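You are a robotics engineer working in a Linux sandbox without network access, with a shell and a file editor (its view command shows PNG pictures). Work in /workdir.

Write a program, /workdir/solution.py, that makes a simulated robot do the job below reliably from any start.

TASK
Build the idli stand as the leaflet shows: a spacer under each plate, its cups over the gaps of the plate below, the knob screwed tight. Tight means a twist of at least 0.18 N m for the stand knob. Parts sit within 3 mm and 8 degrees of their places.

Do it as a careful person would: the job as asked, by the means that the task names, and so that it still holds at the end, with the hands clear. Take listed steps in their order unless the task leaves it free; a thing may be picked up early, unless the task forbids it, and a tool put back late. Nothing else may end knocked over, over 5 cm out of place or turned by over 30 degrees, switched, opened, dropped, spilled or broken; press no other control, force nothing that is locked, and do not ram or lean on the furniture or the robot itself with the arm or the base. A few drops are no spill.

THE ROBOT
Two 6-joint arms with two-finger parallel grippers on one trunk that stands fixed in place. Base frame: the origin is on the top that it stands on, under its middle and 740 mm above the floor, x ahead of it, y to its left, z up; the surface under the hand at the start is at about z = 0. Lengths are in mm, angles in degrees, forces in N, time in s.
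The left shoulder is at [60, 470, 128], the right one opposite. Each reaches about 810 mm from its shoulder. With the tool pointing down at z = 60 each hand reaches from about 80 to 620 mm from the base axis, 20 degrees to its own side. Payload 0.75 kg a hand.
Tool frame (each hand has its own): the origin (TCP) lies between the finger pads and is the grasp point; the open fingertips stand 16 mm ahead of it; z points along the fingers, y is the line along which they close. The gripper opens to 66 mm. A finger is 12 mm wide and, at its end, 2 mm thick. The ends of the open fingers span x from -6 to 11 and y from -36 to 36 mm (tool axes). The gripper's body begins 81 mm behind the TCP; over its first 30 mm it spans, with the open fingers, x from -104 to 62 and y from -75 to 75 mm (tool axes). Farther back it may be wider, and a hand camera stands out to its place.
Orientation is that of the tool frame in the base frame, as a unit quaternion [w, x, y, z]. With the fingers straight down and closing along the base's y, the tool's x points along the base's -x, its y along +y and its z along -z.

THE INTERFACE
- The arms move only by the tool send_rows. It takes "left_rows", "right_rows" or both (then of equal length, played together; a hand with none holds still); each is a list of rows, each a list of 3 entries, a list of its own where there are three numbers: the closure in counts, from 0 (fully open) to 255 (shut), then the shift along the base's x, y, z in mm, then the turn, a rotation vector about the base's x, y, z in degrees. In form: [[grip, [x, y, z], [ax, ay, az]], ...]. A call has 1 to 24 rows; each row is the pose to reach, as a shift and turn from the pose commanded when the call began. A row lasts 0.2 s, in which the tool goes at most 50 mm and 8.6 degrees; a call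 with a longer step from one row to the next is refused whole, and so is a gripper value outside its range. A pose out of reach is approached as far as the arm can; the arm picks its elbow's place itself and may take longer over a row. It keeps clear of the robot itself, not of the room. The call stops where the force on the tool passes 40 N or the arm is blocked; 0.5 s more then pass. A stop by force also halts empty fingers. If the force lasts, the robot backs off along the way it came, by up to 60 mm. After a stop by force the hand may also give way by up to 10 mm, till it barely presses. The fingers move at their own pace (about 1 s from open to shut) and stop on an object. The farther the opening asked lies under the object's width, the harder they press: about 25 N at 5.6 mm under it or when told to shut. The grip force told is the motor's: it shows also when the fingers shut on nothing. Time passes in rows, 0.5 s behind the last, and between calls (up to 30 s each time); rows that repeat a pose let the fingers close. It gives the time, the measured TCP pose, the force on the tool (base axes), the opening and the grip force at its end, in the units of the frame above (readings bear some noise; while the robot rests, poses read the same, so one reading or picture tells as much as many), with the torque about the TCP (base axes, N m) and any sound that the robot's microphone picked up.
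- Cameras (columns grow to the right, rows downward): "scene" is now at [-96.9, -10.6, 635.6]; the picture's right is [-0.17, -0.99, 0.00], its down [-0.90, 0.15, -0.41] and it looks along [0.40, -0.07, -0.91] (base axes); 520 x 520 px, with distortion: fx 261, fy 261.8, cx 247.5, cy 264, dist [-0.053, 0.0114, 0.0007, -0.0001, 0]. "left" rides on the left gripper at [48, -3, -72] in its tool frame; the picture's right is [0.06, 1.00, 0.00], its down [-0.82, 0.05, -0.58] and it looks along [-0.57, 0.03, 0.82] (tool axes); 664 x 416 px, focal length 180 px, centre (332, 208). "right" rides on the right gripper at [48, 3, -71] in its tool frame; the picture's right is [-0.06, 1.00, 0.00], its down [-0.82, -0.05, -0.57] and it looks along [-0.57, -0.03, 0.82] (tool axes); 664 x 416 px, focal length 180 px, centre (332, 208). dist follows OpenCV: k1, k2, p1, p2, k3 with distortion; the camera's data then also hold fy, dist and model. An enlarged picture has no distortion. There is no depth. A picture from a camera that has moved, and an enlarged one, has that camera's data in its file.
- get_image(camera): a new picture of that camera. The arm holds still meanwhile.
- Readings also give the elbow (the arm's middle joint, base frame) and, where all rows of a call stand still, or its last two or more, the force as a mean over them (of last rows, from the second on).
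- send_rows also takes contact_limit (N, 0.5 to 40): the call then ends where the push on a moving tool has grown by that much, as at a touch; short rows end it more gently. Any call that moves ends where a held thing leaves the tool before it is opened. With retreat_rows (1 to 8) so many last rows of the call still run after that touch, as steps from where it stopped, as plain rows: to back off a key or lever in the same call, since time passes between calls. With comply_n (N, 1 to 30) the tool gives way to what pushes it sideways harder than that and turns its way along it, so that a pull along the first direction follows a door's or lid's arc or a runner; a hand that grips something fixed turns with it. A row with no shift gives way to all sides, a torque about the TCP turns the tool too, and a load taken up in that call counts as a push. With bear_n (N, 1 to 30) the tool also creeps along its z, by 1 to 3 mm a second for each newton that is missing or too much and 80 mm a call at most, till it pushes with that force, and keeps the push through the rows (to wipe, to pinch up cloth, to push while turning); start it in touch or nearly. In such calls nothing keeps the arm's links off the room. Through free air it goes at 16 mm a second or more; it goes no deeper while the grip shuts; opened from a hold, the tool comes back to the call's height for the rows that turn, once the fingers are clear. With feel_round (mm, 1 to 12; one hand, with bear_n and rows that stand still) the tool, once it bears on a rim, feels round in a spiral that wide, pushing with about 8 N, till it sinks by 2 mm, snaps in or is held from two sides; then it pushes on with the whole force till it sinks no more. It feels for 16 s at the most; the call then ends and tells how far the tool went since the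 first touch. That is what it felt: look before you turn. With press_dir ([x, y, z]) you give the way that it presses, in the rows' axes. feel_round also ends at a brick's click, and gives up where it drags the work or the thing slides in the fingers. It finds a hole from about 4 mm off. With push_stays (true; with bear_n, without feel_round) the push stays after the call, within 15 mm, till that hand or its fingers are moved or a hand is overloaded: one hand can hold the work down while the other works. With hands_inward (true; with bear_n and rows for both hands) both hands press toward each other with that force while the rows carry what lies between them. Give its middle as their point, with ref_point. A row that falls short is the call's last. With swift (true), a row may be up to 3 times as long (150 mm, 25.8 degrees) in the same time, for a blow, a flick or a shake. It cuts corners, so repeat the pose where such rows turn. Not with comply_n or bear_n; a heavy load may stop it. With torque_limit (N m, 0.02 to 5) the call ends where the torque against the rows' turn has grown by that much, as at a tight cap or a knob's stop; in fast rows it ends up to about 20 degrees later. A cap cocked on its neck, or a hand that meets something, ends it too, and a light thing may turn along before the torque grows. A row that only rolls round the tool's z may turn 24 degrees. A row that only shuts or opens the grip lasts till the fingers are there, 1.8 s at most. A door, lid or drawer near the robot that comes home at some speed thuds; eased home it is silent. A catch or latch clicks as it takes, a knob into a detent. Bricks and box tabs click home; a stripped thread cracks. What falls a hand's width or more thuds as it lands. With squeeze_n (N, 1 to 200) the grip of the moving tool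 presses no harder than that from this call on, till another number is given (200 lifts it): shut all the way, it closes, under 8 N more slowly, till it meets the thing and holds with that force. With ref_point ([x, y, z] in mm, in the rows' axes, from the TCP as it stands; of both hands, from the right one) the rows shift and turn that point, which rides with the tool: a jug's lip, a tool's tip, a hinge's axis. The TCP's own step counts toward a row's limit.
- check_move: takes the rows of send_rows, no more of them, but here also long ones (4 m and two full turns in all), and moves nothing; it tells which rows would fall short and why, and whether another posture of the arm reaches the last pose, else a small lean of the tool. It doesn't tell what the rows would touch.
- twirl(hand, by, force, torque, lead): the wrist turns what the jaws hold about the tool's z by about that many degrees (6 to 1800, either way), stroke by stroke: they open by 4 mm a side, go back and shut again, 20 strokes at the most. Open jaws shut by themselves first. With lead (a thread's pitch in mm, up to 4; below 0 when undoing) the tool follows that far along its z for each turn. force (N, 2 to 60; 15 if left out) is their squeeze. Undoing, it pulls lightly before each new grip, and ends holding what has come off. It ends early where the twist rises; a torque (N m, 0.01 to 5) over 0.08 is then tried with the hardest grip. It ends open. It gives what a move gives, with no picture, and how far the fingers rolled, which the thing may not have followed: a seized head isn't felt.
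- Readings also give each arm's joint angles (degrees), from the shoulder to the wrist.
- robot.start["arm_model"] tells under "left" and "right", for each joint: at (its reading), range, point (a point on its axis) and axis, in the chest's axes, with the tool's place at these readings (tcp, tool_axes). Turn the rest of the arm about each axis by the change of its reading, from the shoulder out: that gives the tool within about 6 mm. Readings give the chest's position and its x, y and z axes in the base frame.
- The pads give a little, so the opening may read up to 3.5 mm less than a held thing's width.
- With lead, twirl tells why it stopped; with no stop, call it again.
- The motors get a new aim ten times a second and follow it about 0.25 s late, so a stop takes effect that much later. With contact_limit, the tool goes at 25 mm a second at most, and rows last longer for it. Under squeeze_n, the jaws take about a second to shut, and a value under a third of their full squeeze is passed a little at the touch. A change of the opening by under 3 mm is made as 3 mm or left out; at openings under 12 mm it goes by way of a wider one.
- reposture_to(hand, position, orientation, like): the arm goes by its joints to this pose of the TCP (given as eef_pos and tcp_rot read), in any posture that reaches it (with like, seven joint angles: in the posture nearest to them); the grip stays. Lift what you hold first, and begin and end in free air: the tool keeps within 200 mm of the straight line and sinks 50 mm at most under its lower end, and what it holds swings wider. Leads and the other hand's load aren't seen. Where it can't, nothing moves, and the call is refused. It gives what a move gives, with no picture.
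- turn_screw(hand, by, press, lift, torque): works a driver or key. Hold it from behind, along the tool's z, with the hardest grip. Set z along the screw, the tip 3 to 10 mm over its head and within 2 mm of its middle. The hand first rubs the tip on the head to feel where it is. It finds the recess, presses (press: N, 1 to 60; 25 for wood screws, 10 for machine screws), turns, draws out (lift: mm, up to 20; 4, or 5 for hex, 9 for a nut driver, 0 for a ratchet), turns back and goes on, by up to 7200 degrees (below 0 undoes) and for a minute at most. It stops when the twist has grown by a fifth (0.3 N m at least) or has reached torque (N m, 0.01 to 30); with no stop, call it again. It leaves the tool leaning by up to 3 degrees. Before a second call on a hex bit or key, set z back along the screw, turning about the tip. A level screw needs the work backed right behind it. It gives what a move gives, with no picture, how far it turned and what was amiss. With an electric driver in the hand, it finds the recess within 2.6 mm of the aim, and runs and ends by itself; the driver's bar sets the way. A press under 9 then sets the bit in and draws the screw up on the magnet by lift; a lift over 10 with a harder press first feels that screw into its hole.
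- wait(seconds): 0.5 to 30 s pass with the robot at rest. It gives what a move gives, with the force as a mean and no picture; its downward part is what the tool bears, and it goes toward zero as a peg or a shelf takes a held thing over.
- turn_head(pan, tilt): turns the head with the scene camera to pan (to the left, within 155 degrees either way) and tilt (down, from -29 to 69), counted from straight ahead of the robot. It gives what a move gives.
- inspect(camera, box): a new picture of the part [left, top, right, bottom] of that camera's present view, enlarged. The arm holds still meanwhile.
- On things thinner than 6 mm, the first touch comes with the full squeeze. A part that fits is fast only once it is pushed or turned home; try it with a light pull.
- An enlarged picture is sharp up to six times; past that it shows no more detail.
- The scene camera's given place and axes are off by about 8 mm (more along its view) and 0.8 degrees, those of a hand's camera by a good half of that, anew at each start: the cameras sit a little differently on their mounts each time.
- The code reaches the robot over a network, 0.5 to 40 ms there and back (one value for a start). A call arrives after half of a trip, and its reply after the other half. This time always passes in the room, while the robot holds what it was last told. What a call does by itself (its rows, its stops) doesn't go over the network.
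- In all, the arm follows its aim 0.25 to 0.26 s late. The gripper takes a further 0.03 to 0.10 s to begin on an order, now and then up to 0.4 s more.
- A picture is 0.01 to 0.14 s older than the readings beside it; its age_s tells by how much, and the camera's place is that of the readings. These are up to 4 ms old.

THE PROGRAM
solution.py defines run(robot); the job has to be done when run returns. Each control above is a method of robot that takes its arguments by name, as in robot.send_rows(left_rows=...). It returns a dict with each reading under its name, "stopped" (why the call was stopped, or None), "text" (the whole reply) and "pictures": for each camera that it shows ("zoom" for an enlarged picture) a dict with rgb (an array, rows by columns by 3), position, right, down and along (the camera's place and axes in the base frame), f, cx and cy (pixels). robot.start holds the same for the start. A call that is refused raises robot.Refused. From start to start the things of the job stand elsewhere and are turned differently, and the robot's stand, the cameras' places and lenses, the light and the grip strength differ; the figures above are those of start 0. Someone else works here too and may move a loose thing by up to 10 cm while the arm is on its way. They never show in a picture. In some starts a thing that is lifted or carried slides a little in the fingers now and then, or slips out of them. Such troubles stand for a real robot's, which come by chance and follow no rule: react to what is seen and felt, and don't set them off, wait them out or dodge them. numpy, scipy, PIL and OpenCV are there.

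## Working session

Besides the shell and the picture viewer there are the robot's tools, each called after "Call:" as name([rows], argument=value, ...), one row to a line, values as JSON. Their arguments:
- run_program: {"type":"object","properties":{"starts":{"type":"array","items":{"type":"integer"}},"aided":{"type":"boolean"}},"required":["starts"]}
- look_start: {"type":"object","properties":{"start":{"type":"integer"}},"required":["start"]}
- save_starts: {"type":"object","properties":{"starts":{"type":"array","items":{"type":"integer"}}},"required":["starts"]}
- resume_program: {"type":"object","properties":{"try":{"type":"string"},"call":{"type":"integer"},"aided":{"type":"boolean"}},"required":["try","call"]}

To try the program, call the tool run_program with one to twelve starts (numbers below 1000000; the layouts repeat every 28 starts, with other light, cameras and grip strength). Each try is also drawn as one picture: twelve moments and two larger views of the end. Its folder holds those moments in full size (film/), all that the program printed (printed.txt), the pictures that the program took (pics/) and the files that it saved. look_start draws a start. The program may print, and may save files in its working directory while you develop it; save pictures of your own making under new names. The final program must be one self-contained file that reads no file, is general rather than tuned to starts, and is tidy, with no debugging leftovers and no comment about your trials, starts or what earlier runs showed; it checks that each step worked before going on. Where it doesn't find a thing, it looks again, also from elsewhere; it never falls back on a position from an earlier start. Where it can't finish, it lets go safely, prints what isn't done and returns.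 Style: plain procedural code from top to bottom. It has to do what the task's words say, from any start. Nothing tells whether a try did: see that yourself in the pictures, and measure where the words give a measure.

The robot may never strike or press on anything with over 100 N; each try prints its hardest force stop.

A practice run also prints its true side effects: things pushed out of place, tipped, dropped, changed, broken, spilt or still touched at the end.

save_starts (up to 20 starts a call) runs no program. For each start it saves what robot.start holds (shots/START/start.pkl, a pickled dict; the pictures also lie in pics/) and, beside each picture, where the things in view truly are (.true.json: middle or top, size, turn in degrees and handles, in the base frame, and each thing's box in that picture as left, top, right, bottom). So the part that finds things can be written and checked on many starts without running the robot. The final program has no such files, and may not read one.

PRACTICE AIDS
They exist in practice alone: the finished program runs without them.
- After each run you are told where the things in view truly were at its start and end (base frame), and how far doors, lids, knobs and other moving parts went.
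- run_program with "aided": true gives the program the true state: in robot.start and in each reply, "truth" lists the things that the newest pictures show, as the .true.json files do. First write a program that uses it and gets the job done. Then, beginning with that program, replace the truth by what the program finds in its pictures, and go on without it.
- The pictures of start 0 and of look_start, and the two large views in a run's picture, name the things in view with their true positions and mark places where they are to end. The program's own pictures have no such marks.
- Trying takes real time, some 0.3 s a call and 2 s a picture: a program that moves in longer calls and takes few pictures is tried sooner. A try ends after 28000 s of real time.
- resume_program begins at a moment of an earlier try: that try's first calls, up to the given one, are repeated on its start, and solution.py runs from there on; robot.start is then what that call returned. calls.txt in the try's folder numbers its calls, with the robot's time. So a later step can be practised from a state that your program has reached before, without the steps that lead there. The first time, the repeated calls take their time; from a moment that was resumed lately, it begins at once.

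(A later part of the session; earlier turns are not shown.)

```bash
cd /workdir && ls && wc -l dev/*.py && cat build.py
```

```text
brief.sh
build.py
dev
mont.py
pics
runs
shots
show.py
showrec.py
solution.py
start0
    46 dev/base.py
    29 dev/cal.py
    31 dev/cal2.py
    33 dev/debug.py
    55 dev/drop.py
    72 dev/geom.py
    18 dev/lib.py
    38 dev/p0_head.py
    88 dev/p1_geometry.py
   201 dev/p2_edges.py
   186 dev/p3_things.py
   100 dev/p4_map.py
   225 dev/p5_arm.py
   256 dev/p6_look.py
   229 dev/p7_plan.py
   242 dev/p8_handle.py
   273 dev/p9_job.py
    22 dev/rect.py
    22 dev/x1.py
    14 dev/x10.py
    23 dev/x11.py
    31 dev/x2.py
    47 dev/x3.py
    32 dev/x4.py
     5 dev/x5.py
     5 dev/x6.py
     8 dev/x7.py
    19 dev/x8.py
    64 dev/x9.py
  2414 total
import sys,glob,re
# usage: build.py final | build.py [-v] main.py
args=sys.argv[1:]; final='final' in args; verbose='-v' in args
files=sorted(glob.glob('/workdir/dev/p[0-9]*_*.py'))
extra=[a for a in args if a.endswith('.py')]
out=[]
for f in files+([] if final else ['/workdir/dev/debug.py'])+extra:
    for l in open(f).read().strip('\n').split('\n'):
        if l.endswith('#dbg2') and not verbose: continue
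        if final and re.search(r'#dbg2?$',l): continue
        out.append(l)
    out+=['','']
open('/workdir/solution.py','w').write('\n'.join(out).rstrip('\n')+'\n')
compile(open('/workdir/solution.py').read(),'solution.py','exec')
print(len(out),'lines')
```

```bash
cd /workdir && cat dev/p0*.py dev/p1*.py dev/p2*.py
```

```text
"""Build the idli stand: spacer and plate three times over, then the knob, screwed tight.

The parts are found by fitting their edges in the pictures. The plates, seen both by the scene
camera and by a hand's camera, tell that arm's errors. Each part is measured again before it is
gripped and while it is held, is fed onto the rod, and is then checked on the stand. After any
trouble the hands are freed and the table is surveyed anew.

Lengths are in mm, angles in degrees, poses are 4 x 4 matrices.
"""

import cv2
import numpy as np
from scipy.optimize import least_squares
from scipy.spatial.transform import Rotation


# The parts. A plate's origin is the middle of its flat upper face.
PLATE_RADIUS = 86.0
PLATE_REST = 12.0           # upper face of a plate that lies on the table
BASE_REST = 30.0            # upper face of the base's own plate
HUB_RADIUS, HUB_TOP, HUB_BOTTOM = 11.0, 14.0, -4.0
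ROD_RADIUS = 4.0
ROD_TOP = 129.0             # over the base's plate
STOREY = 34.0               # from one plate of the stand to the next
SPACER_RADIUS, SPACER_HEIGHT = 9.0, 16.0
KNOB_RADIUS, KNOB_NECK_RADIUS = 15.9, 9.9
KNOB_NECK, KNOB_RIM, KNOB_HEIGHT = 19.0, 30.2, 33.0     # where its neck, its fluted rim and its dome end
KNOB_SEAT = 3 * STOREY + HUB_TOP    # over the base's plate

LEAFLET_HEIGHT, LEAFLET_LEAN = 265.0, 24.0
CARRY_HEIGHT = 185.0        # of a carried part's origin, clear of the rod

# The corners of a fingertip in the tool frame.
TIP_NEAR, TIP_FAR, TIP_AHEAD = 8.6, -1.7, 16.0


class Trouble(Exception):
    """A step that didn't work."""
# ---------------------------------------------------------------- geometry

UP = np.array([0.0, 0.0, 1.0])


def turn(vector):
    """Rotation matrix of a rotation vector in degrees."""
    return cv2.Rodrigues(np.radians(np.asarray(vector, float)))[0]


def about_z(angle):
    return turn([0, 0, angle])


def about_y(angle):
    return turn([0, angle, 0])


def turn_vector(matrix):
    return Rotation.from_matrix(matrix).as_rotvec(degrees=True)


def frame(rotation=None, position=(0, 0, 0)):
    pose = np.eye(4)
    if rotation is not None:
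        pose[:3, :3] = rotation
    pose[:3, 3] = position
    return pose


def inverse(pose):
    return frame(pose[:3, :3].T, -pose[:3, :3].T @ pose[:3, 3])


def apply(pose, points):
    return np.asarray(points, float) @ pose[:3, :3].T + pose[:3, 3]


def shifted(pose, shift):
    return frame(pose[:3, :3], pose[:3, 3] + shift)


def nudged(pose, step):
    """The pose shifted by step[:3] and turned about its own origin by step[3:]."""
    return frame(turn(step[3:]) @ pose[:3, :3], pose[:3, 3] + step[:3])


def difference(pose, start):
    """The step that nudges start into pose."""
    return np.r_[pose[:3, 3] - start[:3, 3], turn_vector(pose[:3, :3] @ start[:3, :3].T)]


def upright(position, yaw=0.0):
    return frame(about_z(yaw), position)


def yaw_of(pose):
    return np.degrees(np.arctan2(pose[1, 0] - pose[0, 1], pose[0, 0] + pose[1, 1]))


def wrap(angle, period=360.0):
    return (angle + period / 2) % period - period / 2


def unit(vector):
    return vector / np.linalg.norm(vector, axis=-1, keepdims=True)


def heading(angle):
    return np.array([np.cos(np.radians(angle)), np.sin(np.radians(angle)), 0.0])


def align(a, b):
    """The smallest rotation that takes direction a to direction b."""
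    axis = np.cross(a, b)
    size = np.linalg.norm(axis)
    return turn(axis / max(size, 1e-12) * np.degrees(np.arctan2(size, np.dot(a, b))))


def angle_between(a, b):
    return np.degrees(np.arctan2(np.linalg.norm(np.cross(a, b)), np.dot(a, b)))


def distance(a, b):
    """Distance of two points as seen from above."""
    return float(np.hypot(a[0] - b[0], a[1] - b[1]))


# ---------------------------------------------------------------- pictures and edge models

def make_view(picture):
    """A picture with its lens and with the camera's pose as the robot tells it."""
    axes = np.array([picture["right"], picture["down"], picture["along"]], float).T
    u, _, vt = np.linalg.svd(axes)
    rgb = np.asarray(picture["rgb"], np.float32)
    return {"rgb": rgb, "f": float(picture["f"]),
            "centre": np.array([picture["cx"], picture["cy"]]) - 0.5,
            "told": frame(u @ vt, picture["position"])}


def project(view, points):
    """Pixels of points that are given in the camera's frame."""
    points = np.asarray(points, float)
    return view["centre"] + view["f"] * points[..., :2] / np.maximum(points[..., 2:], 1e-3)


def inside(view, pixels, margin=2):
    height, width = view["rgb"].shape[:2]
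    return np.all((pixels >= margin) & (pixels <= np.array([width, height]) - 1 - margin), -1)


def sample(image, pixels):
    pixels = np.asarray(pixels, np.float32)
    return cv2.remap(image, pixels[..., 0], pixels[..., 1], cv2.INTER_LINEAR,
                     borderMode=cv2.BORDER_REPLICATE)


def slopes(view, blur):
    """Colour gradients of the picture along its columns and rows."""
    key = ("slopes", round(blur, 1))
    if key not in view:
        soft = cv2.GaussianBlur(view["rgb"], (0, 0), key[1])
        view[key] = [cv2.Scharr(soft, cv2.CV_32F, *axis) / 100 for axis in ((1, 0), (0, 1))]
    return view[key]


def circle(centre, radius, count, weight=1.0, hole=0):
    """Edge points of a level circle: rows of place, tangent, weight and hole number.

    A hole is dark inside, and as glare changes its apparent size only its middle counts.
    The number -1 marks the outline of something dark.
    """
    angles = (np.arange(count) + 0.5) * 2 * np.pi / count
    out = np.stack([np.cos(angles), np.sin(angles), 0 * angles], 1)
    return np.c_[centre + radius * out, np.cross(UP, out),
                 np.full(count, weight), np.full(count, hole)]


def edge_normals(view, pose, edges):
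    points = apply(pose, edges[:, :3])
    pixels = project(view, points)
    along = unit(project(view, points + 0.01 * edges[:, 3:6] @ pose[:3, :3].T) - pixels + 1e-12)
    return pixels, np.stack([-along[:, 1], along[:, 0]], 1), points[:, 2] > 5


def find_edges(view, pose, edges, reach):
    """For each model point the picture's edge within reach (pixels) along its normal.

    Gives the edges' pixels and normals, which were found, how clear they are and which lie in view.
    """
    pixels, normals, ahead = edge_normals(view, pose, edges)
    steps = np.linspace(-reach, reach, 25)
    spots = pixels[:, None] + steps[None, :, None] * normals[:, None]
    gx, gy = (sample(image, spots) for image in slopes(view, float(np.clip(reach / 5, 0.6, 2.5))))
    across = gx * normals[:, None, :1] + gy * normals[:, None, 1:]
    aside = gy * normals[:, None, :1] - gx * normals[:, None, 1:]
    strength = np.linalg.norm(across, axis=2)
    good = (strength > 1.5 * np.linalg.norm(aside, axis=2)) & (strength > 0.35)
    good &= (edges[:, 7:8] == 0) | (across.sum(2) > 0)
    good[:, 1:-1] &= (strength[:, 1:-1] >= strength[:, :-2]) & (strength[:, 1:-1] > strength[:, 2:])
    good[:, [0, -1]] = False
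    merit = good * np.sqrt(strength) * (1 - 0.7 * (steps / reach) ** 2)
    best = np.clip(merit.argmax(1), 1, len(steps) - 2)
    rows = np.arange(len(best))
    low, mid, high = (strength[rows, best + k] for k in (-1, 0, 1))
    offset = steps[best] + (steps[1] - steps[0]) * (high - low) / (2 * (2 * mid - low - high) + 1e-9)
    seen = ahead & inside(view, pixels)
    found = seen & (merit.max(1) > 0)
    hole = np.maximum(edges[:, 7], 0).astype(int)
    count = np.bincount(hole, found)
    offset -= (hole > 0) * (np.bincount(hole, offset * found) / np.maximum(count, 1))[hole]
    found &= (hole == 0) | (count >= 0.8 * np.bincount(hole))[hole]
    return pixels + (offset * found)[:, None] * normals, normals, found, np.minimum(mid / 2, 1), seen


def fit_edges(view, pose, model, reaches, slack):
    """Refine an object's pose in the camera's frame so that its edges meet the picture's.

    model is an array of edge points or a function of the pose that gives one, reaches are
    the search widths in mm, slack is how far (mm, degrees) the pose may stray from the guess.
    """
    guess = pose
    prior = 1 / np.repeat(np.asarray(slack, float), 3)
    for reach in reaches:
        edges = model(pose) if callable(model) else model
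        scale = view["f"] / max(pose[2, 3], 30)
        reach = max(reach * scale, 1.3)
        targets, normals, found, clear, seen = find_edges(view, pose, edges, reach)
        width = max(reach / 4, 0.3)
        for _ in range(4):
            points = apply(pose, edges[:, :3])
            error = ((targets - project(view, points)) * normals).sum(1)
            depth = np.maximum(points[:, 2:], 5)
            pull = np.c_[normals, -(normals * points[:, :2]).sum(1) / depth[:, 0]] * view["f"] / depth
            jacobian = np.c_[pull, np.radians(np.cross(points - pose[:3, 3], pull))]
            weight = found * clear * edges[:, 6] / (1 + (error / width) ** 2) ** 2 / (2 * width) ** 2
            information = jacobian.T @ (jacobian * weight[:, None]) + np.diag(prior ** 2)
            pose = nudged(pose, np.linalg.solve(
                information, jacobian.T @ (weight * error) - prior ** 2 * difference(pose, guess)))
    hit = found * np.exp(-(error / (1.5 * width)) ** 2)
    return {"pose": pose, "hit": hit, "seen": seen, "score": float(hit @ edges[:, 6] / edges[:, 6].sum())}


def rectify(view, pose, half, step):
    """The picture as it lies on the plane z = 0 of pose, half mm to each side."""
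    axis = np.arange(-round(half / step), round(half / step) + 1) * step
    x, y = np.meshgrid(axis, axis)
    points = apply(pose, np.stack([x, y, 0 * x], -1))
    pixels = project(view, points)
    blur = max(0.4 * step * view["f"] / max(pose[2, 3], 30), 0.3)
    image = sample(cv2.GaussianBlur(view["rgb"], (0, 0), blur), pixels)
    return image, inside(view, pixels, 1) & (points[..., 2] > 5)


def edge_field(image, valid, blur):
    """Edge directions (as doubled angles) with their strength levelled out."""
    tone = 40 * np.log(image + 25)
    gx, gy = (cv2.Scharr(tone, cv2.CV_32F, *axis) / 32 for axis in ((1, 0), (0, 1)))
    xx, yy, xy = (gx * gx).sum(2), (gy * gy).sum(2), (gx * gy).sum(2)
    gain = valid / (cv2.GaussianBlur(xx + yy, (0, 0), 1.2) + 3)
    field = np.stack([(xx - yy) * gain, 2 * xy * gain], -1).astype(np.float32)
    return cv2.GaussianBlur(field, (0, 0), blur)


def search_edges(view, poses, edges, spread, step, yaws, sizes):
    """Coarse search round each of the poses; gives the best places, the best first."""
    radius = int(np.ceil(np.hypot(edges[:, 0], edges[:, 1]).max() * max(sizes) / step)) + 1
    stencils = []
    for yaw in yaws:
        points, along = (edges[:, k:k + 3] @ about_z(yaw).T for k in (0, 3))
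        marks = np.stack([along[:, 1] ** 2 - along[:, 0] ** 2, -2 * along[:, 0] * along[:, 1]], 1)
        for size in sizes:
            stencil = np.zeros((2 * radius + 1, 2 * radius + 1, 2), np.float32)
            cells = np.round(points[:, :2] * size / step).astype(int) + radius
            np.add.at(stencil, (cells[:, 1], cells[:, 0]), marks * edges[:, 6:7] / edges[:, 6].sum())
            stencils.append((yaw, size, stencil))
    places = []
    for pose in poses:
        field = edge_field(*rectify(view, pose, radius * step + spread, step), 0.9)
        for yaw, size, stencil in stencils:
            scores = cv2.matchTemplate(field, stencil, cv2.TM_CCORR)
            _, score, _, cell = cv2.minMaxLoc(scores)
            offset = (np.array(cell) - (len(scores) - 1) / 2) * step
            place = pose @ upright([*offset, 0], yaw)
            place[:3, 3] /= size
            places.append((score, place))
    return [place for _, place in sorted(places, key=lambda item: -item[0])]


# ---------------------------------------------------------------- plates

HOLES = [radius * heading(45 + 90 * k + side)
         for k in range(4) for radius, side in ((61, 0), (72, -6), (72, 6))]
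HOLE_EDGES = np.vstack([circle(place, 1.8, 10, 1.5, k + 1) for k, place in enumerate(HOLES)])
CUP_EDGES = np.vstack([circle(51.03 * heading(90 * k), 29.3, 60, 0.6) for k in range(4)])
RIM_EDGES = circle(1.6 * UP, 86.1, 150, 0.4)
OUTLINE_EDGES = np.vstack([CUP_EDGES, RIM_EDGES])
PLATE_EDGES = np.vstack([HOLE_EDGES, OUTLINE_EDGES])


def refine_plate(view, pose):
    """Fit a plate, and count its holes and the share of its cups' rims that show beside the fingers."""
    pose = fit_edges(view, pose, OUTLINE_EDGES, (4, 3, 2), (30, 8))["pose"]
    fit = fit_edges(view, pose, PLATE_EDGES, (2, 1.5, 1, 0.8, 0.8), (30, 8))
    greys = sample(view["rgb"], project(view, apply(fit["pose"], PLATE_EDGES[:, :3]))[None])[0].mean(1)
    in_sight = fit["seen"] & (greys > 0.42 * np.median(greys))
    holes, cups, _ = np.split(np.c_[fit["hit"], in_sight], np.cumsum([len(HOLE_EDGES), len(CUP_EDGES)]))
    fit["holes"] = int((holes[:, 0].reshape(12, -1).mean(1) > 0.45).sum())
    fit["cups"] = cups.prod(1).sum() / max(cups[:, 1].sum(), 0.55 * len(cups))
    return fit


def find_plate(view, guess, spread=12, yaw_spread=12, lean=0, depth=0.06):
    """A plate's pose in the camera's frame near guess, or None where none shows."""
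    leans = [(0, 0)] + [lean * heading(angle)[:2] for angle in range(0, 360, 60) if lean]
    poses = [guess @ frame(turn([x, y, 0])) for x, y in leans]
    yaws = np.arange(-round(yaw_spread / 4), round(yaw_spread / 4) + 1) * 4
    sizes = 1.03 ** np.arange(-round(depth / 0.03), round(depth / 0.03) + 1)
    best = None
    for place in search_edges(view, poses, PLATE_EDGES, spread, 2.0, yaws, sizes)[:6]:
        fit = refine_plate(view, place)
        if best is None or fit["score"] > best["score"]:
            best = fit
        if best["holes"] >= 8 and best["score"] > 0.45:
            break
    best = max(best, refine_plate(view, best["pose"]), key=lambda fit: fit["score"])
    return best if best["cups"] + 0.02 * best["holes"] > 0.49 else None
```

```bash
cd /workdir && cat dev/p3*.py dev/p4*.py dev/p5*.py
```

```text
# ---------------------------------------------------------------- fingers, spacers and the knob

def line(start, end, count, weight=1.0):
    """Edge points of a straight line; the thing lies to its left in the picture."""
    start, end = np.asarray(start, float), np.asarray(end, float)
    points = start + np.linspace(0.1, 0.9, count)[:, None] * (end - start)
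    return np.c_[points, np.tile(unit(end - start), (count, 1)), np.full(count, weight), np.zeros(count)]


def finger_edges():
    """Outline of the open fingertips in the tool frame."""
    near, far = np.array([TIP_NEAR, 33, TIP_AHEAD]), np.array([TIP_FAR, 33, TIP_AHEAD])
    strokes = [(near + [3.1, 3.66, -12], near + [0, 0.73, 0], 16), (near, far, 12),
               (far, far + [-4.07, 0, -24], 20)]
    mirror = np.array([1, -1, 1])
    return np.vstack([line(a, b, n) for a, b, n in strokes]
                     + [line(b * mirror, a * mirror, n) for a, b, n in strokes])


def cylinder_outline(pose, radius, low, high, weight=1.0, ends=(True, True)):
    """Outline of a cylinder along z, as the camera sees it."""
    eye = inverse(pose)[:3, 3]
    parts = []
    for height, outward, wanted in ((low, -1, ends[0]), (high, 1, ends[1])):
        ring = circle(height * UP, radius, 48, weight)
        side_shows = ring[:, :2] @ eye[:2] > radius ** 2
        face_shows = (eye[2] - height) * outward > 0
        ring[:, 3:6] *= 1 if eye[2] > height else -1
        parts.append(ring[wanted & (side_shows != face_shows)])
    if np.hypot(*eye[:2]) > radius:
        toward = np.degrees(np.arctan2(eye[1], eye[0]))
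        half = np.degrees(np.arccos(radius / np.hypot(*eye[:2])))
        right, left = radius * heading(toward + half), radius * heading(toward - half)
        parts += [line(right + low * UP, right + high * UP, 14, weight),
                  line(left + high * UP, left + low * UP, 14, weight)]
    return np.vstack(parts)


def uncovered(pose, edges, radius, low, high):
    """Those edge points that the camera doesn't see in line with a cylinder along z."""
    sights = unit(inverse(pose)[:3, 3] - edges[:, :3])
    x, y, z = (edges[:, :3] + np.arange(-40, 41)[:, None, None] * sights).T
    return edges[~((np.hypot(x, y) < radius) & (z > low) & (z < high)).any(1)]


def knob_edges(pose):
    """Outline of the knob, and its bore where that shows; its origin is the middle of the neck's end."""
    neck = cylinder_outline(pose, KNOB_NECK_RADIUS, 0, KNOB_NECK - 2, 1.0, (True, False))
    head = cylinder_outline(pose, KNOB_RADIUS, KNOB_NECK, KNOB_RIM, 0.5)
    head[abs(head[:, 5]) > 0.5, 6] = 0.15
    parts = [uncovered(pose, neck, KNOB_RADIUS + 0.5, KNOB_NECK, KNOB_RIM + 1),
             uncovered(pose, head, KNOB_NECK_RADIUS + 0.5, 0, KNOB_NECK)]
    if unit(inverse(pose)[:3, 3])[2] < -0.5:
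        parts.append(circle(0 * UP, ROD_RADIUS, 24, 0.6) * [1, 1, 1, -1, -1, -1, 1, 1])
    edges = np.vstack(parts)
    edges[:, 7] = -1
    return edges


def outline_contrast(view, pose, edges, shifts):
    """For each shift of the pose, how much darker the picture is inside the outline than outside."""
    _, normals, _ = edge_normals(view, pose, edges)
    points = apply(pose, edges[:, :3])
    scale = view["f"] / points[:, 2].mean()
    tone = np.log(cv2.GaussianBlur(view["rgb"].mean(2), (0, 0), max(0.4 * scale, 0.5)) + 15)
    pixels = project(view, points + shifts[:, None])
    inner, outer = (sample(tone, pixels + side * scale * normals) for side in (-1, 1))
    return (np.clip(outer - inner, -0.6, 0.6) * inside(view, pixels)) @ edges[:, 6] / edges[:, 6].sum()


def search_dark(view, pose, edges, across, along):
    """Shift pose, across and along the sight, till the outline best encloses something black."""
    axes = align(UP, unit(apply(pose, edges[:, :3]).mean(0)))
    shifts = np.mgrid[-across:across + 1, -across:across + 1, -along:along + 1:2].reshape(3, -1).T @ axes.T
    return shifted(pose, shifts[outline_contrast(view, pose, edges, shifts).argmax()])


def find_fingers(view, guess):
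    """The tool's pose in the frame of its camera, from the open fingertips."""
    edges = finger_edges()
    pose = search_dark(view, guess, edges, 12, 20)
    fit = fit_edges(view, pose, edges, (2, 1.5, 1, 0.6, 0.4), (20, 0.3))
    return fit if fit["score"] > 0.5 else None


def find_knob(view, guess, spread=15, lean=2.0):
    """The knob's pose in the camera's frame near guess, or None."""
    pose = search_dark(view, guess, knob_edges(guess), spread, max(spread - 5, 0))
    fit = fit_edges(view, pose, knob_edges, (3, 2, 1.5, 1, 1, 0.8), (spread / 5, lean))
    fit["score"] = outline_contrast(view, fit["pose"], knob_edges(fit["pose"]), np.zeros((1, 3)))[0]
    return fit if fit["score"] > 0.22 else None


FACE_EDGES = np.vstack([circle(SPACER_HEIGHT * UP, 8.55, 60), circle(SPACER_HEIGHT * UP, 5.65, 40)])


def spacer_edges(pose):
    """Top face, bore and outline of a spacer; its origin is the middle of its underside."""
    eye = inverse(pose)[:3, 3]
    if eye[2] < SPACER_HEIGHT + 0.15 * np.hypot(*eye[:2]):
        return cylinder_outline(pose, SPACER_RADIUS, 0.2, SPACER_HEIGHT - 0.2)
    bore = circle((SPACER_HEIGHT - 1.15) * UP, 4.5, 32, 0.7)
    rise = eye - bore[:, :3]
    clear = np.linalg.norm(bore[:, :2] + rise[:, :2] * 1.15 / rise[:, 2:], axis=1) < 5.4
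    shoulder = circle((SPACER_HEIGHT - 0.45) * UP, 9.0, 60, 0.5)
    near = shoulder[:, :2] @ unit(eye[:2]) > -2
    return np.vstack([FACE_EDGES, bore[clear], shoulder[near],
                      cylinder_outline(pose, 9.0, 0.45, SPACER_HEIGHT - 0.45, 0.5, (True, False))])


def find_spacer(view, guess, spread=12, depth=0.12, lean=2.0):
    """A spacer's pose in the camera's frame near guess, or None."""
    top = frame(position=SPACER_HEIGHT * UP)
    tilts = [(0, 0)] + [1.5 * lean * heading(angle)[:2] for angle in range(0, 360, 60) if lean > 3]
    poses = [guess @ top @ frame(turn([x, y, 0])) for x, y in tilts]
    sizes = 1.025 ** np.arange(-round(depth / 0.025), round(depth / 0.025) + 1)
    places = search_edges(view, poses, FACE_EDGES, spread, 0.35, [0], sizes)
    fits = [fit_edges(view, place @ inverse(top), spacer_edges, (0.6, 0.4, 0.3, 0.2, 0.2), (10, lean))
            for place in places[:7]]
    fit = max(fits, key=lambda each: each["score"])
    return fit if fit["score"] > 0.4 else None


def bore_contrast(view, pose):
    """How clearly the dark gap between the rod and a bore shows at a pose in the camera's frame."""
    tone = np.log(view["rgb"].mean(2) + 10)
    x, y, _ = inverse(pose)[:3, 3]
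    outward = np.array([heading(np.degrees(np.arctan2(y, x)) + angle) for angle in range(-120, 121, 10)])
    shifts = np.mgrid[-1.5:2:0.5, -1.5:2:0.5, 0:1].reshape(3, -1, 1).transpose(1, 2, 0)
    rings = [sample(tone, project(view, apply(pose, radius * outward + shifts)))
             for radius in (3.8, 4.4, 5.0, 6.8, 7.6)]
    gap, face = np.min(rings[:3], 0), np.min(rings[3:], 0)
    return np.clip(face - gap, -0.3, 0.6).mean(1).max()


# ---------------------------------------------------------------- spacers and knobs that may have fallen over

RIMS = {"spacer": [(SPACER_RADIUS, 0), (SPACER_RADIUS, SPACER_HEIGHT)],
        "knob": [(KNOB_NECK_RADIUS, 0), (KNOB_RADIUS, KNOB_NECK), (KNOB_RADIUS, KNOB_RIM), (8, KNOB_HEIGHT)]}
TILTS = {"spacer": (0, 90), "knob": (0, 72, 180)}       # at which they come to rest


def resting(kind, tilt):
    """The pose of a spacer or knob that rests on the table over the origin, its top tilted toward x."""
    rotation = about_y(tilt)
    rise = max(radius * abs(rotation[2, 0]) - z * rotation[2, 2] for radius, z in RIMS[kind])
    return frame(rotation, [-rotation[0, 2] * RIMS[kind][-1][1] / 2, 0, rise])


def edge_match(view, pose, edges, shifts):
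    """For each shift of the pose, how well the picture's edges and shading run along the model's lines."""
    if "field" not in view:
        halved = cv2.resize(view["rgb"], None, fx=0.5, fy=0.5, interpolation=cv2.INTER_AREA)
        view["field"] = edge_field(halved, 1, 0.9)
    x, y = edge_normals(view, pose, edges)[1].T
    field = sample(view["field"], project(view, apply(pose, edges[:, :3]) + shifts[:, None]) / 2 - 0.25)
    return (field[..., 0] * (x * x - y * y) + field[..., 1] * 2 * x * y) @ edges[:, 6] / edges[:, 6].sum()


def shaded_spacer(pose):
    """A spacer's edges, and lines along the side that shows, as its shading runs."""
    x, y, _ = inverse(pose)[:3, 3]
    feet = [SPACER_RADIUS * heading(np.degrees(np.arctan2(y, x)) + angle) for angle in range(-50, 51, 20)]
    return np.vstack([spacer_edges(pose)] + [line(foot, foot + SPACER_HEIGHT * UP, 8, 0.5) for foot in feet])


def find_resting(view, guess, kind, spread):
    """A spacer or knob near guess, or None: its tilt, and its place on the table, with x toward its top."""
    model, measure, least = {"spacer": (shaded_spacer, edge_match, 0.4),
                             "knob": (knob_edges, outline_contrast, 0.24)}[kind]

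    def best_of(tilt, centre, yaws, reach, step):
        offsets = np.mgrid[-reach:reach + 0.1:step, -reach:reach + 0.1:step, 0:1].reshape(3, -1).T
        shifts, fits = offsets @ centre[:3, :3].T, []
        for yaw in yaws if tilt % 180 else [0]:
            place = centre @ frame(about_z(yaw))
            pose = place @ resting(kind, tilt)
            scores = measure(view, pose, model(pose), shifts)
            fits.append({"score": scores.max(), "pose": shifted(place, shifts[scores.argmax()]), "tilt": tilt})
        return max(fits, key=lambda fit: fit["score"])

    rough = [best_of(tilt, guess, range(0, 360, 15), spread, 1.0) for tilt in TILTS[kind]]
    fits = [best_of(fit["tilt"], fit["pose"], range(-9, 10, 3), 1.5, 0.5) for fit in rough]
    print("  rests", kind, [round(float(f["score"]), 2) for f in fits])  #dbg
    best = max(fits, key=lambda fit: fit["score"])
    return best if best["score"] > least else None

# ---------------------------------------------------------------- a map of the table

MAP_CORNER, MAP_SIZE, MAP_STEP = np.array([-110.0, -600.0]), (435, 600), 2.0


def map_place(cell):
    """The point of the map's plane at a cell (row, column)."""
    flat = MAP_CORNER + MAP_STEP * np.asarray(cell, float)
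    return np.concatenate([flat, np.full_like(flat[..., :1], PLATE_REST)], -1)


MAP_POINTS = map_place(np.stack(np.meshgrid(*map(np.arange, MAP_SIZE), indexing="ij"), -1))


def on_map(mask, place, margin=20):
    """Whether a mask of the map's cells covers a place, or something near it."""
    return mask[np.linalg.norm(MAP_POINTS[..., :2] - place[:2], axis=-1) < margin].any()


def table_map(views, height=PLATE_REST):
    """The level plane at this height as from above, which cells were seen, and which aren't bare."""
    image, finest = np.zeros((*MAP_SIZE, 3), np.float32), np.zeros(MAP_SIZE)
    for view in views:
        local = apply(inverse(view["pose"]), MAP_POINTS + (height - PLATE_REST) * UP)
        pixels = project(view, local)
        fineness = view["f"] / np.linalg.norm(local, axis=-1) * inside(view, pixels)
        better = fineness > finest
        image[better] = sample(cv2.GaussianBlur(view["rgb"], (0, 0), 0.8), pixels)[better]
        finest[better] = fineness[better]
    seen = finest > 0
    tone = np.log(image + 8)
    light = tone.mean(2)
    hue = tone - light[..., None]
    middle = seen & (abs(MAP_POINTS[..., 0] - 300) < 280) & (abs(MAP_POINTS[..., 1]) < 400)
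    hues = hue[middle if middle.any() else seen]
    colourful = np.linalg.norm(hues, axis=1)
    table_hue = np.median(hues[colourful >= np.percentile(colourful, 35)], 0)
    likeness = hue @ table_hue / (table_hue @ table_hue)
    bare = (seen & (likeness > 0.7)).astype(np.float32)
    around = ((cv2.blur(light * bare, (41, 41)) + 0.01 * np.median(light[bare > 0]))
              / (cv2.blur(bare, (41, 41)) + 0.01))
    brightness = np.exp(light - around)
    return {"image": image, "seen": seen, "brightness": brightness,
            "taken": seen & ((likeness < 0.6) | (brightness < 0.55))}


def rims_on_map(chart):
    """Places where the map shows a round rim of a plate's size, the clearest first."""
    field = edge_field(chart["image"], cv2.erode(chart["seen"].astype(np.uint8), np.ones((5, 5))), 1.3)
    half = 48
    row, column = np.mgrid[-half:half + 1, -half:half + 1]
    ring = abs(np.hypot(row, column) * MAP_STEP - PLATE_RADIUS - 1) < 2
    angle = 2 * np.arctan2(row, column)
    stencil = np.stack([np.cos(angle) * ring, np.sin(angle) * ring], -1) / ring.sum()
    padded = np.pad(field, ((half, half), (half, half), (0, 0)))
    scores = cv2.matchTemplate(padded, stencil.astype(np.float32), cv2.TM_CCORR)
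    places = []
    while scores.max() > 0.15 and len(places) < 7:
        place = map_place(np.unravel_index(scores.argmax(), MAP_SIZE))
        print("rim", place.round(), round(float(scores.max()), 2))  #dbg2
        scores[np.linalg.norm(MAP_POINTS - place, axis=-1) < 60] = 0
        places.append(place)
    return places


def leaflet_on_map(chart):
    """The ends of the leaflet's front foot (left, right), or None."""
    white = (chart["taken"] & (chart["brightness"] > 1.25)).astype(np.uint8)
    white = cv2.morphologyEx(white, cv2.MORPH_CLOSE, np.ones((5, 5)))
    outlines = cv2.findContours(cv2.morphologyEx(white, cv2.MORPH_OPEN, np.ones((7, 7))),
                                cv2.RETR_EXTERNAL, cv2.CHAIN_APPROX_NONE)[0]
    feet = []
    for outline in outlines:
        corners = map_place(cv2.approxPolyDP(outline, 4, True)[:, 0, ::-1])
        for a, b in zip(corners, np.roll(corners, -1, 0)):
            if 250 < distance(a, b) < 480 and abs(a[1] - b[1]) > 2 * abs(a[0] - b[0]):
                feet.append(np.array([a, b] if a[1] > b[1] else [b, a]))
    return min(feet, key=lambda foot: foot[:, 0].sum(), default=None)


def specks_on_map(chart, covered):
    """Small things on the map as (kind, place), the likeliest first."""
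    taken = cv2.morphologyEx((chart["taken"] & ~covered).astype(np.uint8), cv2.MORPH_CLOSE, np.ones((3, 3)))
    count, labels, stats, centres = cv2.connectedComponentsWithStats(taken)
    specks = []
    for label in range(1, count):
        area, length = stats[label, 4] * MAP_STEP ** 2, stats[label, 2:4].max() * MAP_STEP
        if not (80 < area < 2600 and 10 < length < 85):
            continue
        cells = (labels == label).astype(np.uint8)
        halo = cv2.dilate(cells, np.ones((11, 11))) > cv2.dilate(cells, np.ones((3, 3)))
        alone = 1 - (chart["taken"] | ~chart["seen"])[halo].mean()
        black = np.median(chart["brightness"][cells > 0]) < 0.65 and area > 600
        misfit = abs(np.log(area / (1200 if black else 280)))
        print("speck", map_place(centres[label, ::-1]).round(), area, length, round(alone, 2), np.median(chart["brightness"][cells > 0]).round(2))  #dbg2
        if alone > 0.5 and misfit < 1.1:
            specks.append((misfit - 3 * alone, "knob" if black else "spacer", map_place(centres[label, ::-1])))
    return [speck[1:] for speck in sorted(specks, key=lambda speck: speck[0])]


# ---------------------------------------------------------------- the arms

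UPPER_ARM, FOREARM, HAND = 305.9, 300.0, 200.0
WAIST_LIMIT = 75.0          # toward the robot's middle
FRICTION = np.array([0.28, 0.62, 0.48, 0.13, 0.12, 0.3])    # how far each joint trails its command
SLACK = np.array([0.09, 0.12, 0.1, 0.1, 0.05, 0.3])        # errors not worth setting a joint going for
STIFFNESS = 3500.0          # of shoulder and elbow, N mm for each degree
OPEN, SHUT = 0, 255


def forward(arm, joints):
    """The tool's pose at these angles of waist, shoulder, elbow, forearm, wrist and hand."""
    upper = about_z(joints[0]) @ about_y(joints[1])
    lower = upper @ about_y(joints[2])
    tool = lower @ about_z(joints[3]) @ about_y(joints[4]) @ about_z(joints[5])
    return frame(tool, arm["shoulder"] + UPPER_ARM * upper[:, 2] + FOREARM * lower[:, 2] + HAND * tool[:, 2])


def backward(arm, pose):
    """The joint angles that give a pose; out of reach, the arm is stretched toward it."""
    wrist = pose[:3, 3] - HAND * pose[:3, 2] - arm["shoulder"]
    bend = np.arccos(np.clip((wrist @ wrist - UPPER_ARM ** 2 - FOREARM ** 2) / (2 * UPPER_ARM * FOREARM), -1, 1))
    waist, shoulder, elbow = np.degrees([
        np.arctan2(wrist[1], wrist[0]),
        np.arctan2(np.hypot(*wrist[:2]), wrist[2])
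        - np.arctan2(FOREARM * np.sin(bend), UPPER_ARM + FOREARM * np.cos(bend)), bend])
    rest = (about_z(waist) @ about_y(shoulder + elbow)).T @ pose[:3, :3]
    return np.r_[waist, shoulder, elbow, np.degrees([
        np.arctan2(rest[1, 2], rest[0, 2]), np.arccos(np.clip(rest[2, 2], -1, 1)),
        np.arctan2(rest[2, 1], -rest[2, 0])])]


def pose_at(arm, joints):
    """Where the tool truly is when the joints read so."""
    return shifted(forward(arm, joints + arm["offsets"]), arm["shift"])


def joints_for(arm, pose):
    return backward(arm, shifted(pose, -arm["shift"])) - arm["offsets"]


def tool_pose(arm):
    return pose_at(arm, arm["joints"])


def read_pose(reply, hand):
    w, x, y, z = reply[hand + "_tcp_rot"]
    return frame(Rotation.from_quat([x, y, z, w]).as_matrix(), reply[hand + "_eef_pos"])


def take_readings(arm, reply):
    arm["joints"] = backward(arm, read_pose(reply, arm["hand"]))
    arm["time"] = reply["time"]  #dbg
    arm["width"] = reply[arm["hand"] + "_gripper_width"]
    arm["push"], arm["twist"] = reply[arm["hand"] + "_force"][2], reply[arm["hand"] + "_moment"][2]
    if reply["stopped"]:
        arm["command"] = read_pose(reply, arm["hand"])


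def make_arm(robot, hand):
    """All that is known of an arm. It is sent to the pose that it reads, so that its command is known."""
    start = robot.start
    shoulder = np.add(start["arm_model"][hand]["point"][1], start["chest position"])
    pose = read_pose(start, hand)
    arm = {"robot": robot, "hand": hand, "side": np.sign(shoulder[1]), "shoulder": shoulder,
           "command": pose, "grip": OPEN, "load": None, "sag": np.zeros(6), "offsets": np.zeros(6),
           "shift": np.zeros(3), "sightings": [], "lens": start["pictures"][hand],
           "mount": inverse(pose) @ make_view(start["pictures"][hand])["told"]}
    try:
        reply = robot.reposture_to(hand=hand, position=start[hand + "_eef_pos"],
                                   orientation=start[hand + "_tcp_rot"], like=start[hand + "_joint angles"])
    except robot.Refused:
        reply = start
    take_readings(arm, reply)
    return arm


def send(arm, commands, **options):
    """Play a list of commanded poses; gives why the robot stopped, or None."""
    for first in range(0, len(commands), 24):
        steps = [difference(pose, arm["command"]) for pose in commands[first:first + 24]]
        rows = [[arm["grip"], step[:3].tolist(), step[3:].tolist()] for step in steps]
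        reply = arm["robot"].send_rows(**{arm["hand"] + "_rows": rows}, **options)
        arm["command"] = nudged(arm["command"], steps[-1])
        take_readings(arm, reply)
        if "ound" in reply["text"]: print("SOUND", [l for l in reply["text"].split("\n") if "ound" in l])  #dbg
        if "out of reach" in reply["text"]: print("OUT OF REACH", reply["text"][:300])  #dbg
        if reply["stopped"]:
            print("STOPPED", reply["stopped"][:70], tool_pose(arm)[:3, 3].round(), arm["load"] and arm["load"]["kind"])  #dbg
            return reply["stopped"]
    return None


def way(arm, start, end, shares):
    """Poses between two, with the wrist swinging round the shoulder."""
    places, rotations = [], []
    for pose in (start, end):
        x, y, z = pose[:3, 3] - HAND * pose[:3, 2] - arm["shoulder"]
        places.append(np.array([np.degrees(np.arctan2(y, x)), np.hypot(x, y), z]))
        rotations.append(about_z(-places[-1][0]) @ pose[:3, :3])
    swing = turn_vector(rotations[1] @ rotations[0].T)
    poses = []
    for share in shares:
        angle, radius, height = places[0] + share * (places[1] - places[0])
        rotation = about_z(angle) @ turn(share * swing) @ rotations[0]
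        wrist = arm["shoulder"] + radius * heading(angle) + height * UP
        poses.append(frame(rotation, wrist + HAND * rotation[:, 2]))
    return poses


def move(arm, *targets, speed=170.0, touching=False):
    """Take the tool through the targets, each joint commanded ahead by what its friction takes.

    A move through free air also learns how far the joints sag; one that is touching doesn't.
    """
    path = []
    start = tool_pose(arm)
    for target in targets:
        marks = way(arm, start, target, np.linspace(0, 1, 5))
        steps = np.array([difference(b, a) for a, b in zip(marks, marks[1:])])
        seconds = 4 * max(np.linalg.norm(steps[:, :3], axis=1).max() / speed,
                          np.linalg.norm(steps[:, 3:], axis=1).max() / 32)
        count = int(np.ceil(seconds / 0.2))
        paces = np.r_[0.5, np.ones(count - 1), 0.5] if count > 2 else np.ones(max(count, 1))
        path += way(arm, start, target, np.cumsum(paces) / paces.sum())
        start = target
    before = arm["joints"]
    aim, sense, commands = before.copy(), np.zeros(6), [arm["command"]]
    for pose in path:
        joints = joints_for(arm, pose)
        moves = abs(joints - aim) > SLACK
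        sense[moves] = np.sign(joints - aim)[moves]
        aim = np.where(moves | (sense * (joints - aim) > 0), joints, aim)
        command = forward(arm, aim + arm["sag"] + sense * FRICTION)
        step = difference(command, commands[-1])
        if np.linalg.norm(step[:3]) > 49 or np.linalg.norm(step[3:]) > 8.4:
            commands.append(nudged(commands[-1], step / 2))
        commands.append(command)
    stopped = send(arm, commands[1:] + commands[-1:])
    LOG.append(dict(hand=arm["hand"], before=before, after=arm["joints"], aim=aim, sense=sense, sag=arm["sag"], cmd=[backward(arm, c) for c in commands], touching=touching))  #dbg
    if touching:
        return
    if stopped:
        raise Trouble(f"the {arm['hand']} arm was stopped: {stopped}")
    trust = 0.8 if abs(aim - before).max() > 15 else 0.4
    arm["sag"] = arm["sag"] + trust * (aim - arm["joints"])


def miss(arm, target):
    return difference(target, tool_pose(arm))


def settle(arm, target, across, upward):
    """Move to the target, and again while the readings show the tool beside it."""
    for _ in range(4):
        move(arm, target, speed=50)
        off = miss(arm, target)
        print("   settle", off.round(2), arm["sag"].round(2))  #dbg2
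        if np.hypot(*off[:2]) < across and abs(off[2]) < upward and np.linalg.norm(off[3:]) < 0.8:
            break


def set_grip(arm, grip):
    arm["grip"] = int(grip)
    send(arm, [arm["command"]] * 2)


def press(arm, newtons):
    """Bear straight down with about this force."""
    reach = distance(tool_pose(arm)[:3, 3], arm["shoulder"])
    levers = np.array([0, reach, reach - UPPER_ARM * np.sin(np.radians(arm["joints"][1])), 0, 0, 0])
    for _ in range(2):
        command = forward(arm, arm["joints"] + arm["sag"] + newtons * levers / STIFFNESS)
        send(arm, [nudged(arm["command"], share * difference(command, arm["command"])) for share in (0.5, 1, 1)])
        if abs(newtons - arm["push"]) < 2.5:
            break
        arm["sag"] = arm["sag"] + np.clip(newtons - arm["push"], -5, 5) * levers / STIFFNESS


def roll(arm, angle, pace, **options):
    """Turn the hand's last joint alone, by pace degrees a row; gives why the robot stopped, or None."""
    count = max(int(np.ceil(abs(angle) / pace)), 1)
    rows = [[arm["grip"], [0, 0, 0], (arm["command"][:3, 2] * angle * min(row / count, 1)).tolist()]
            for row in range(1, count + 2)]
    reply = arm["robot"].send_rows(**{arm["hand"] + "_rows": rows}, **options)
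    if "ound" in reply["text"]: print("SOUND", [l for l in reply["text"].split("\n") if "ound" in l])  #dbg
    arm["command"] = arm["command"] @ frame(about_z(angle))
    take_readings(arm, reply)
    return reply["stopped"]


def grip_for(width):
    return np.clip(SHUT * (1 - width / 66), OPEN, SHUT)


def tool_at(position, course, lean=0.0):
    """The tool pointing down and leaning along its course, with its camera behind."""
    return frame(about_z(course) @ about_y(180 - lean), position)


def bearing(arm, place):
    return np.degrees(np.arctan2(place[1] - arm["shoulder"][1], place[0] - arm["shoulder"][0]))


def at_height(pose, height):
    return shifted(pose, (height - pose[2, 3]) * UP)


def travel(arm, target, height=205.0):
    """Up to where nothing stands in the way, across, and down to the target."""
    start = tool_pose(arm)
    if distance(start[:3, 3], target[:3, 3]) < 12 and np.linalg.norm(miss(arm, target)[3:]) < 8:
        return move(arm, target)
    stops = [at_height(pose, height) for pose in (start, target) if pose[2, 3] < height - 8]
    move(arm, *stops, target)


def park(arm):
    """Take the hand to the side, out of the scene camera's sight of the table."""
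    place = arm["shoulder"] + [260, -20 * arm["side"], 160]
    target = tool_at(place, bearing(arm, place))
    if np.linalg.norm(miss(arm, target)[:3]) > 50:
        travel(arm, target)
```

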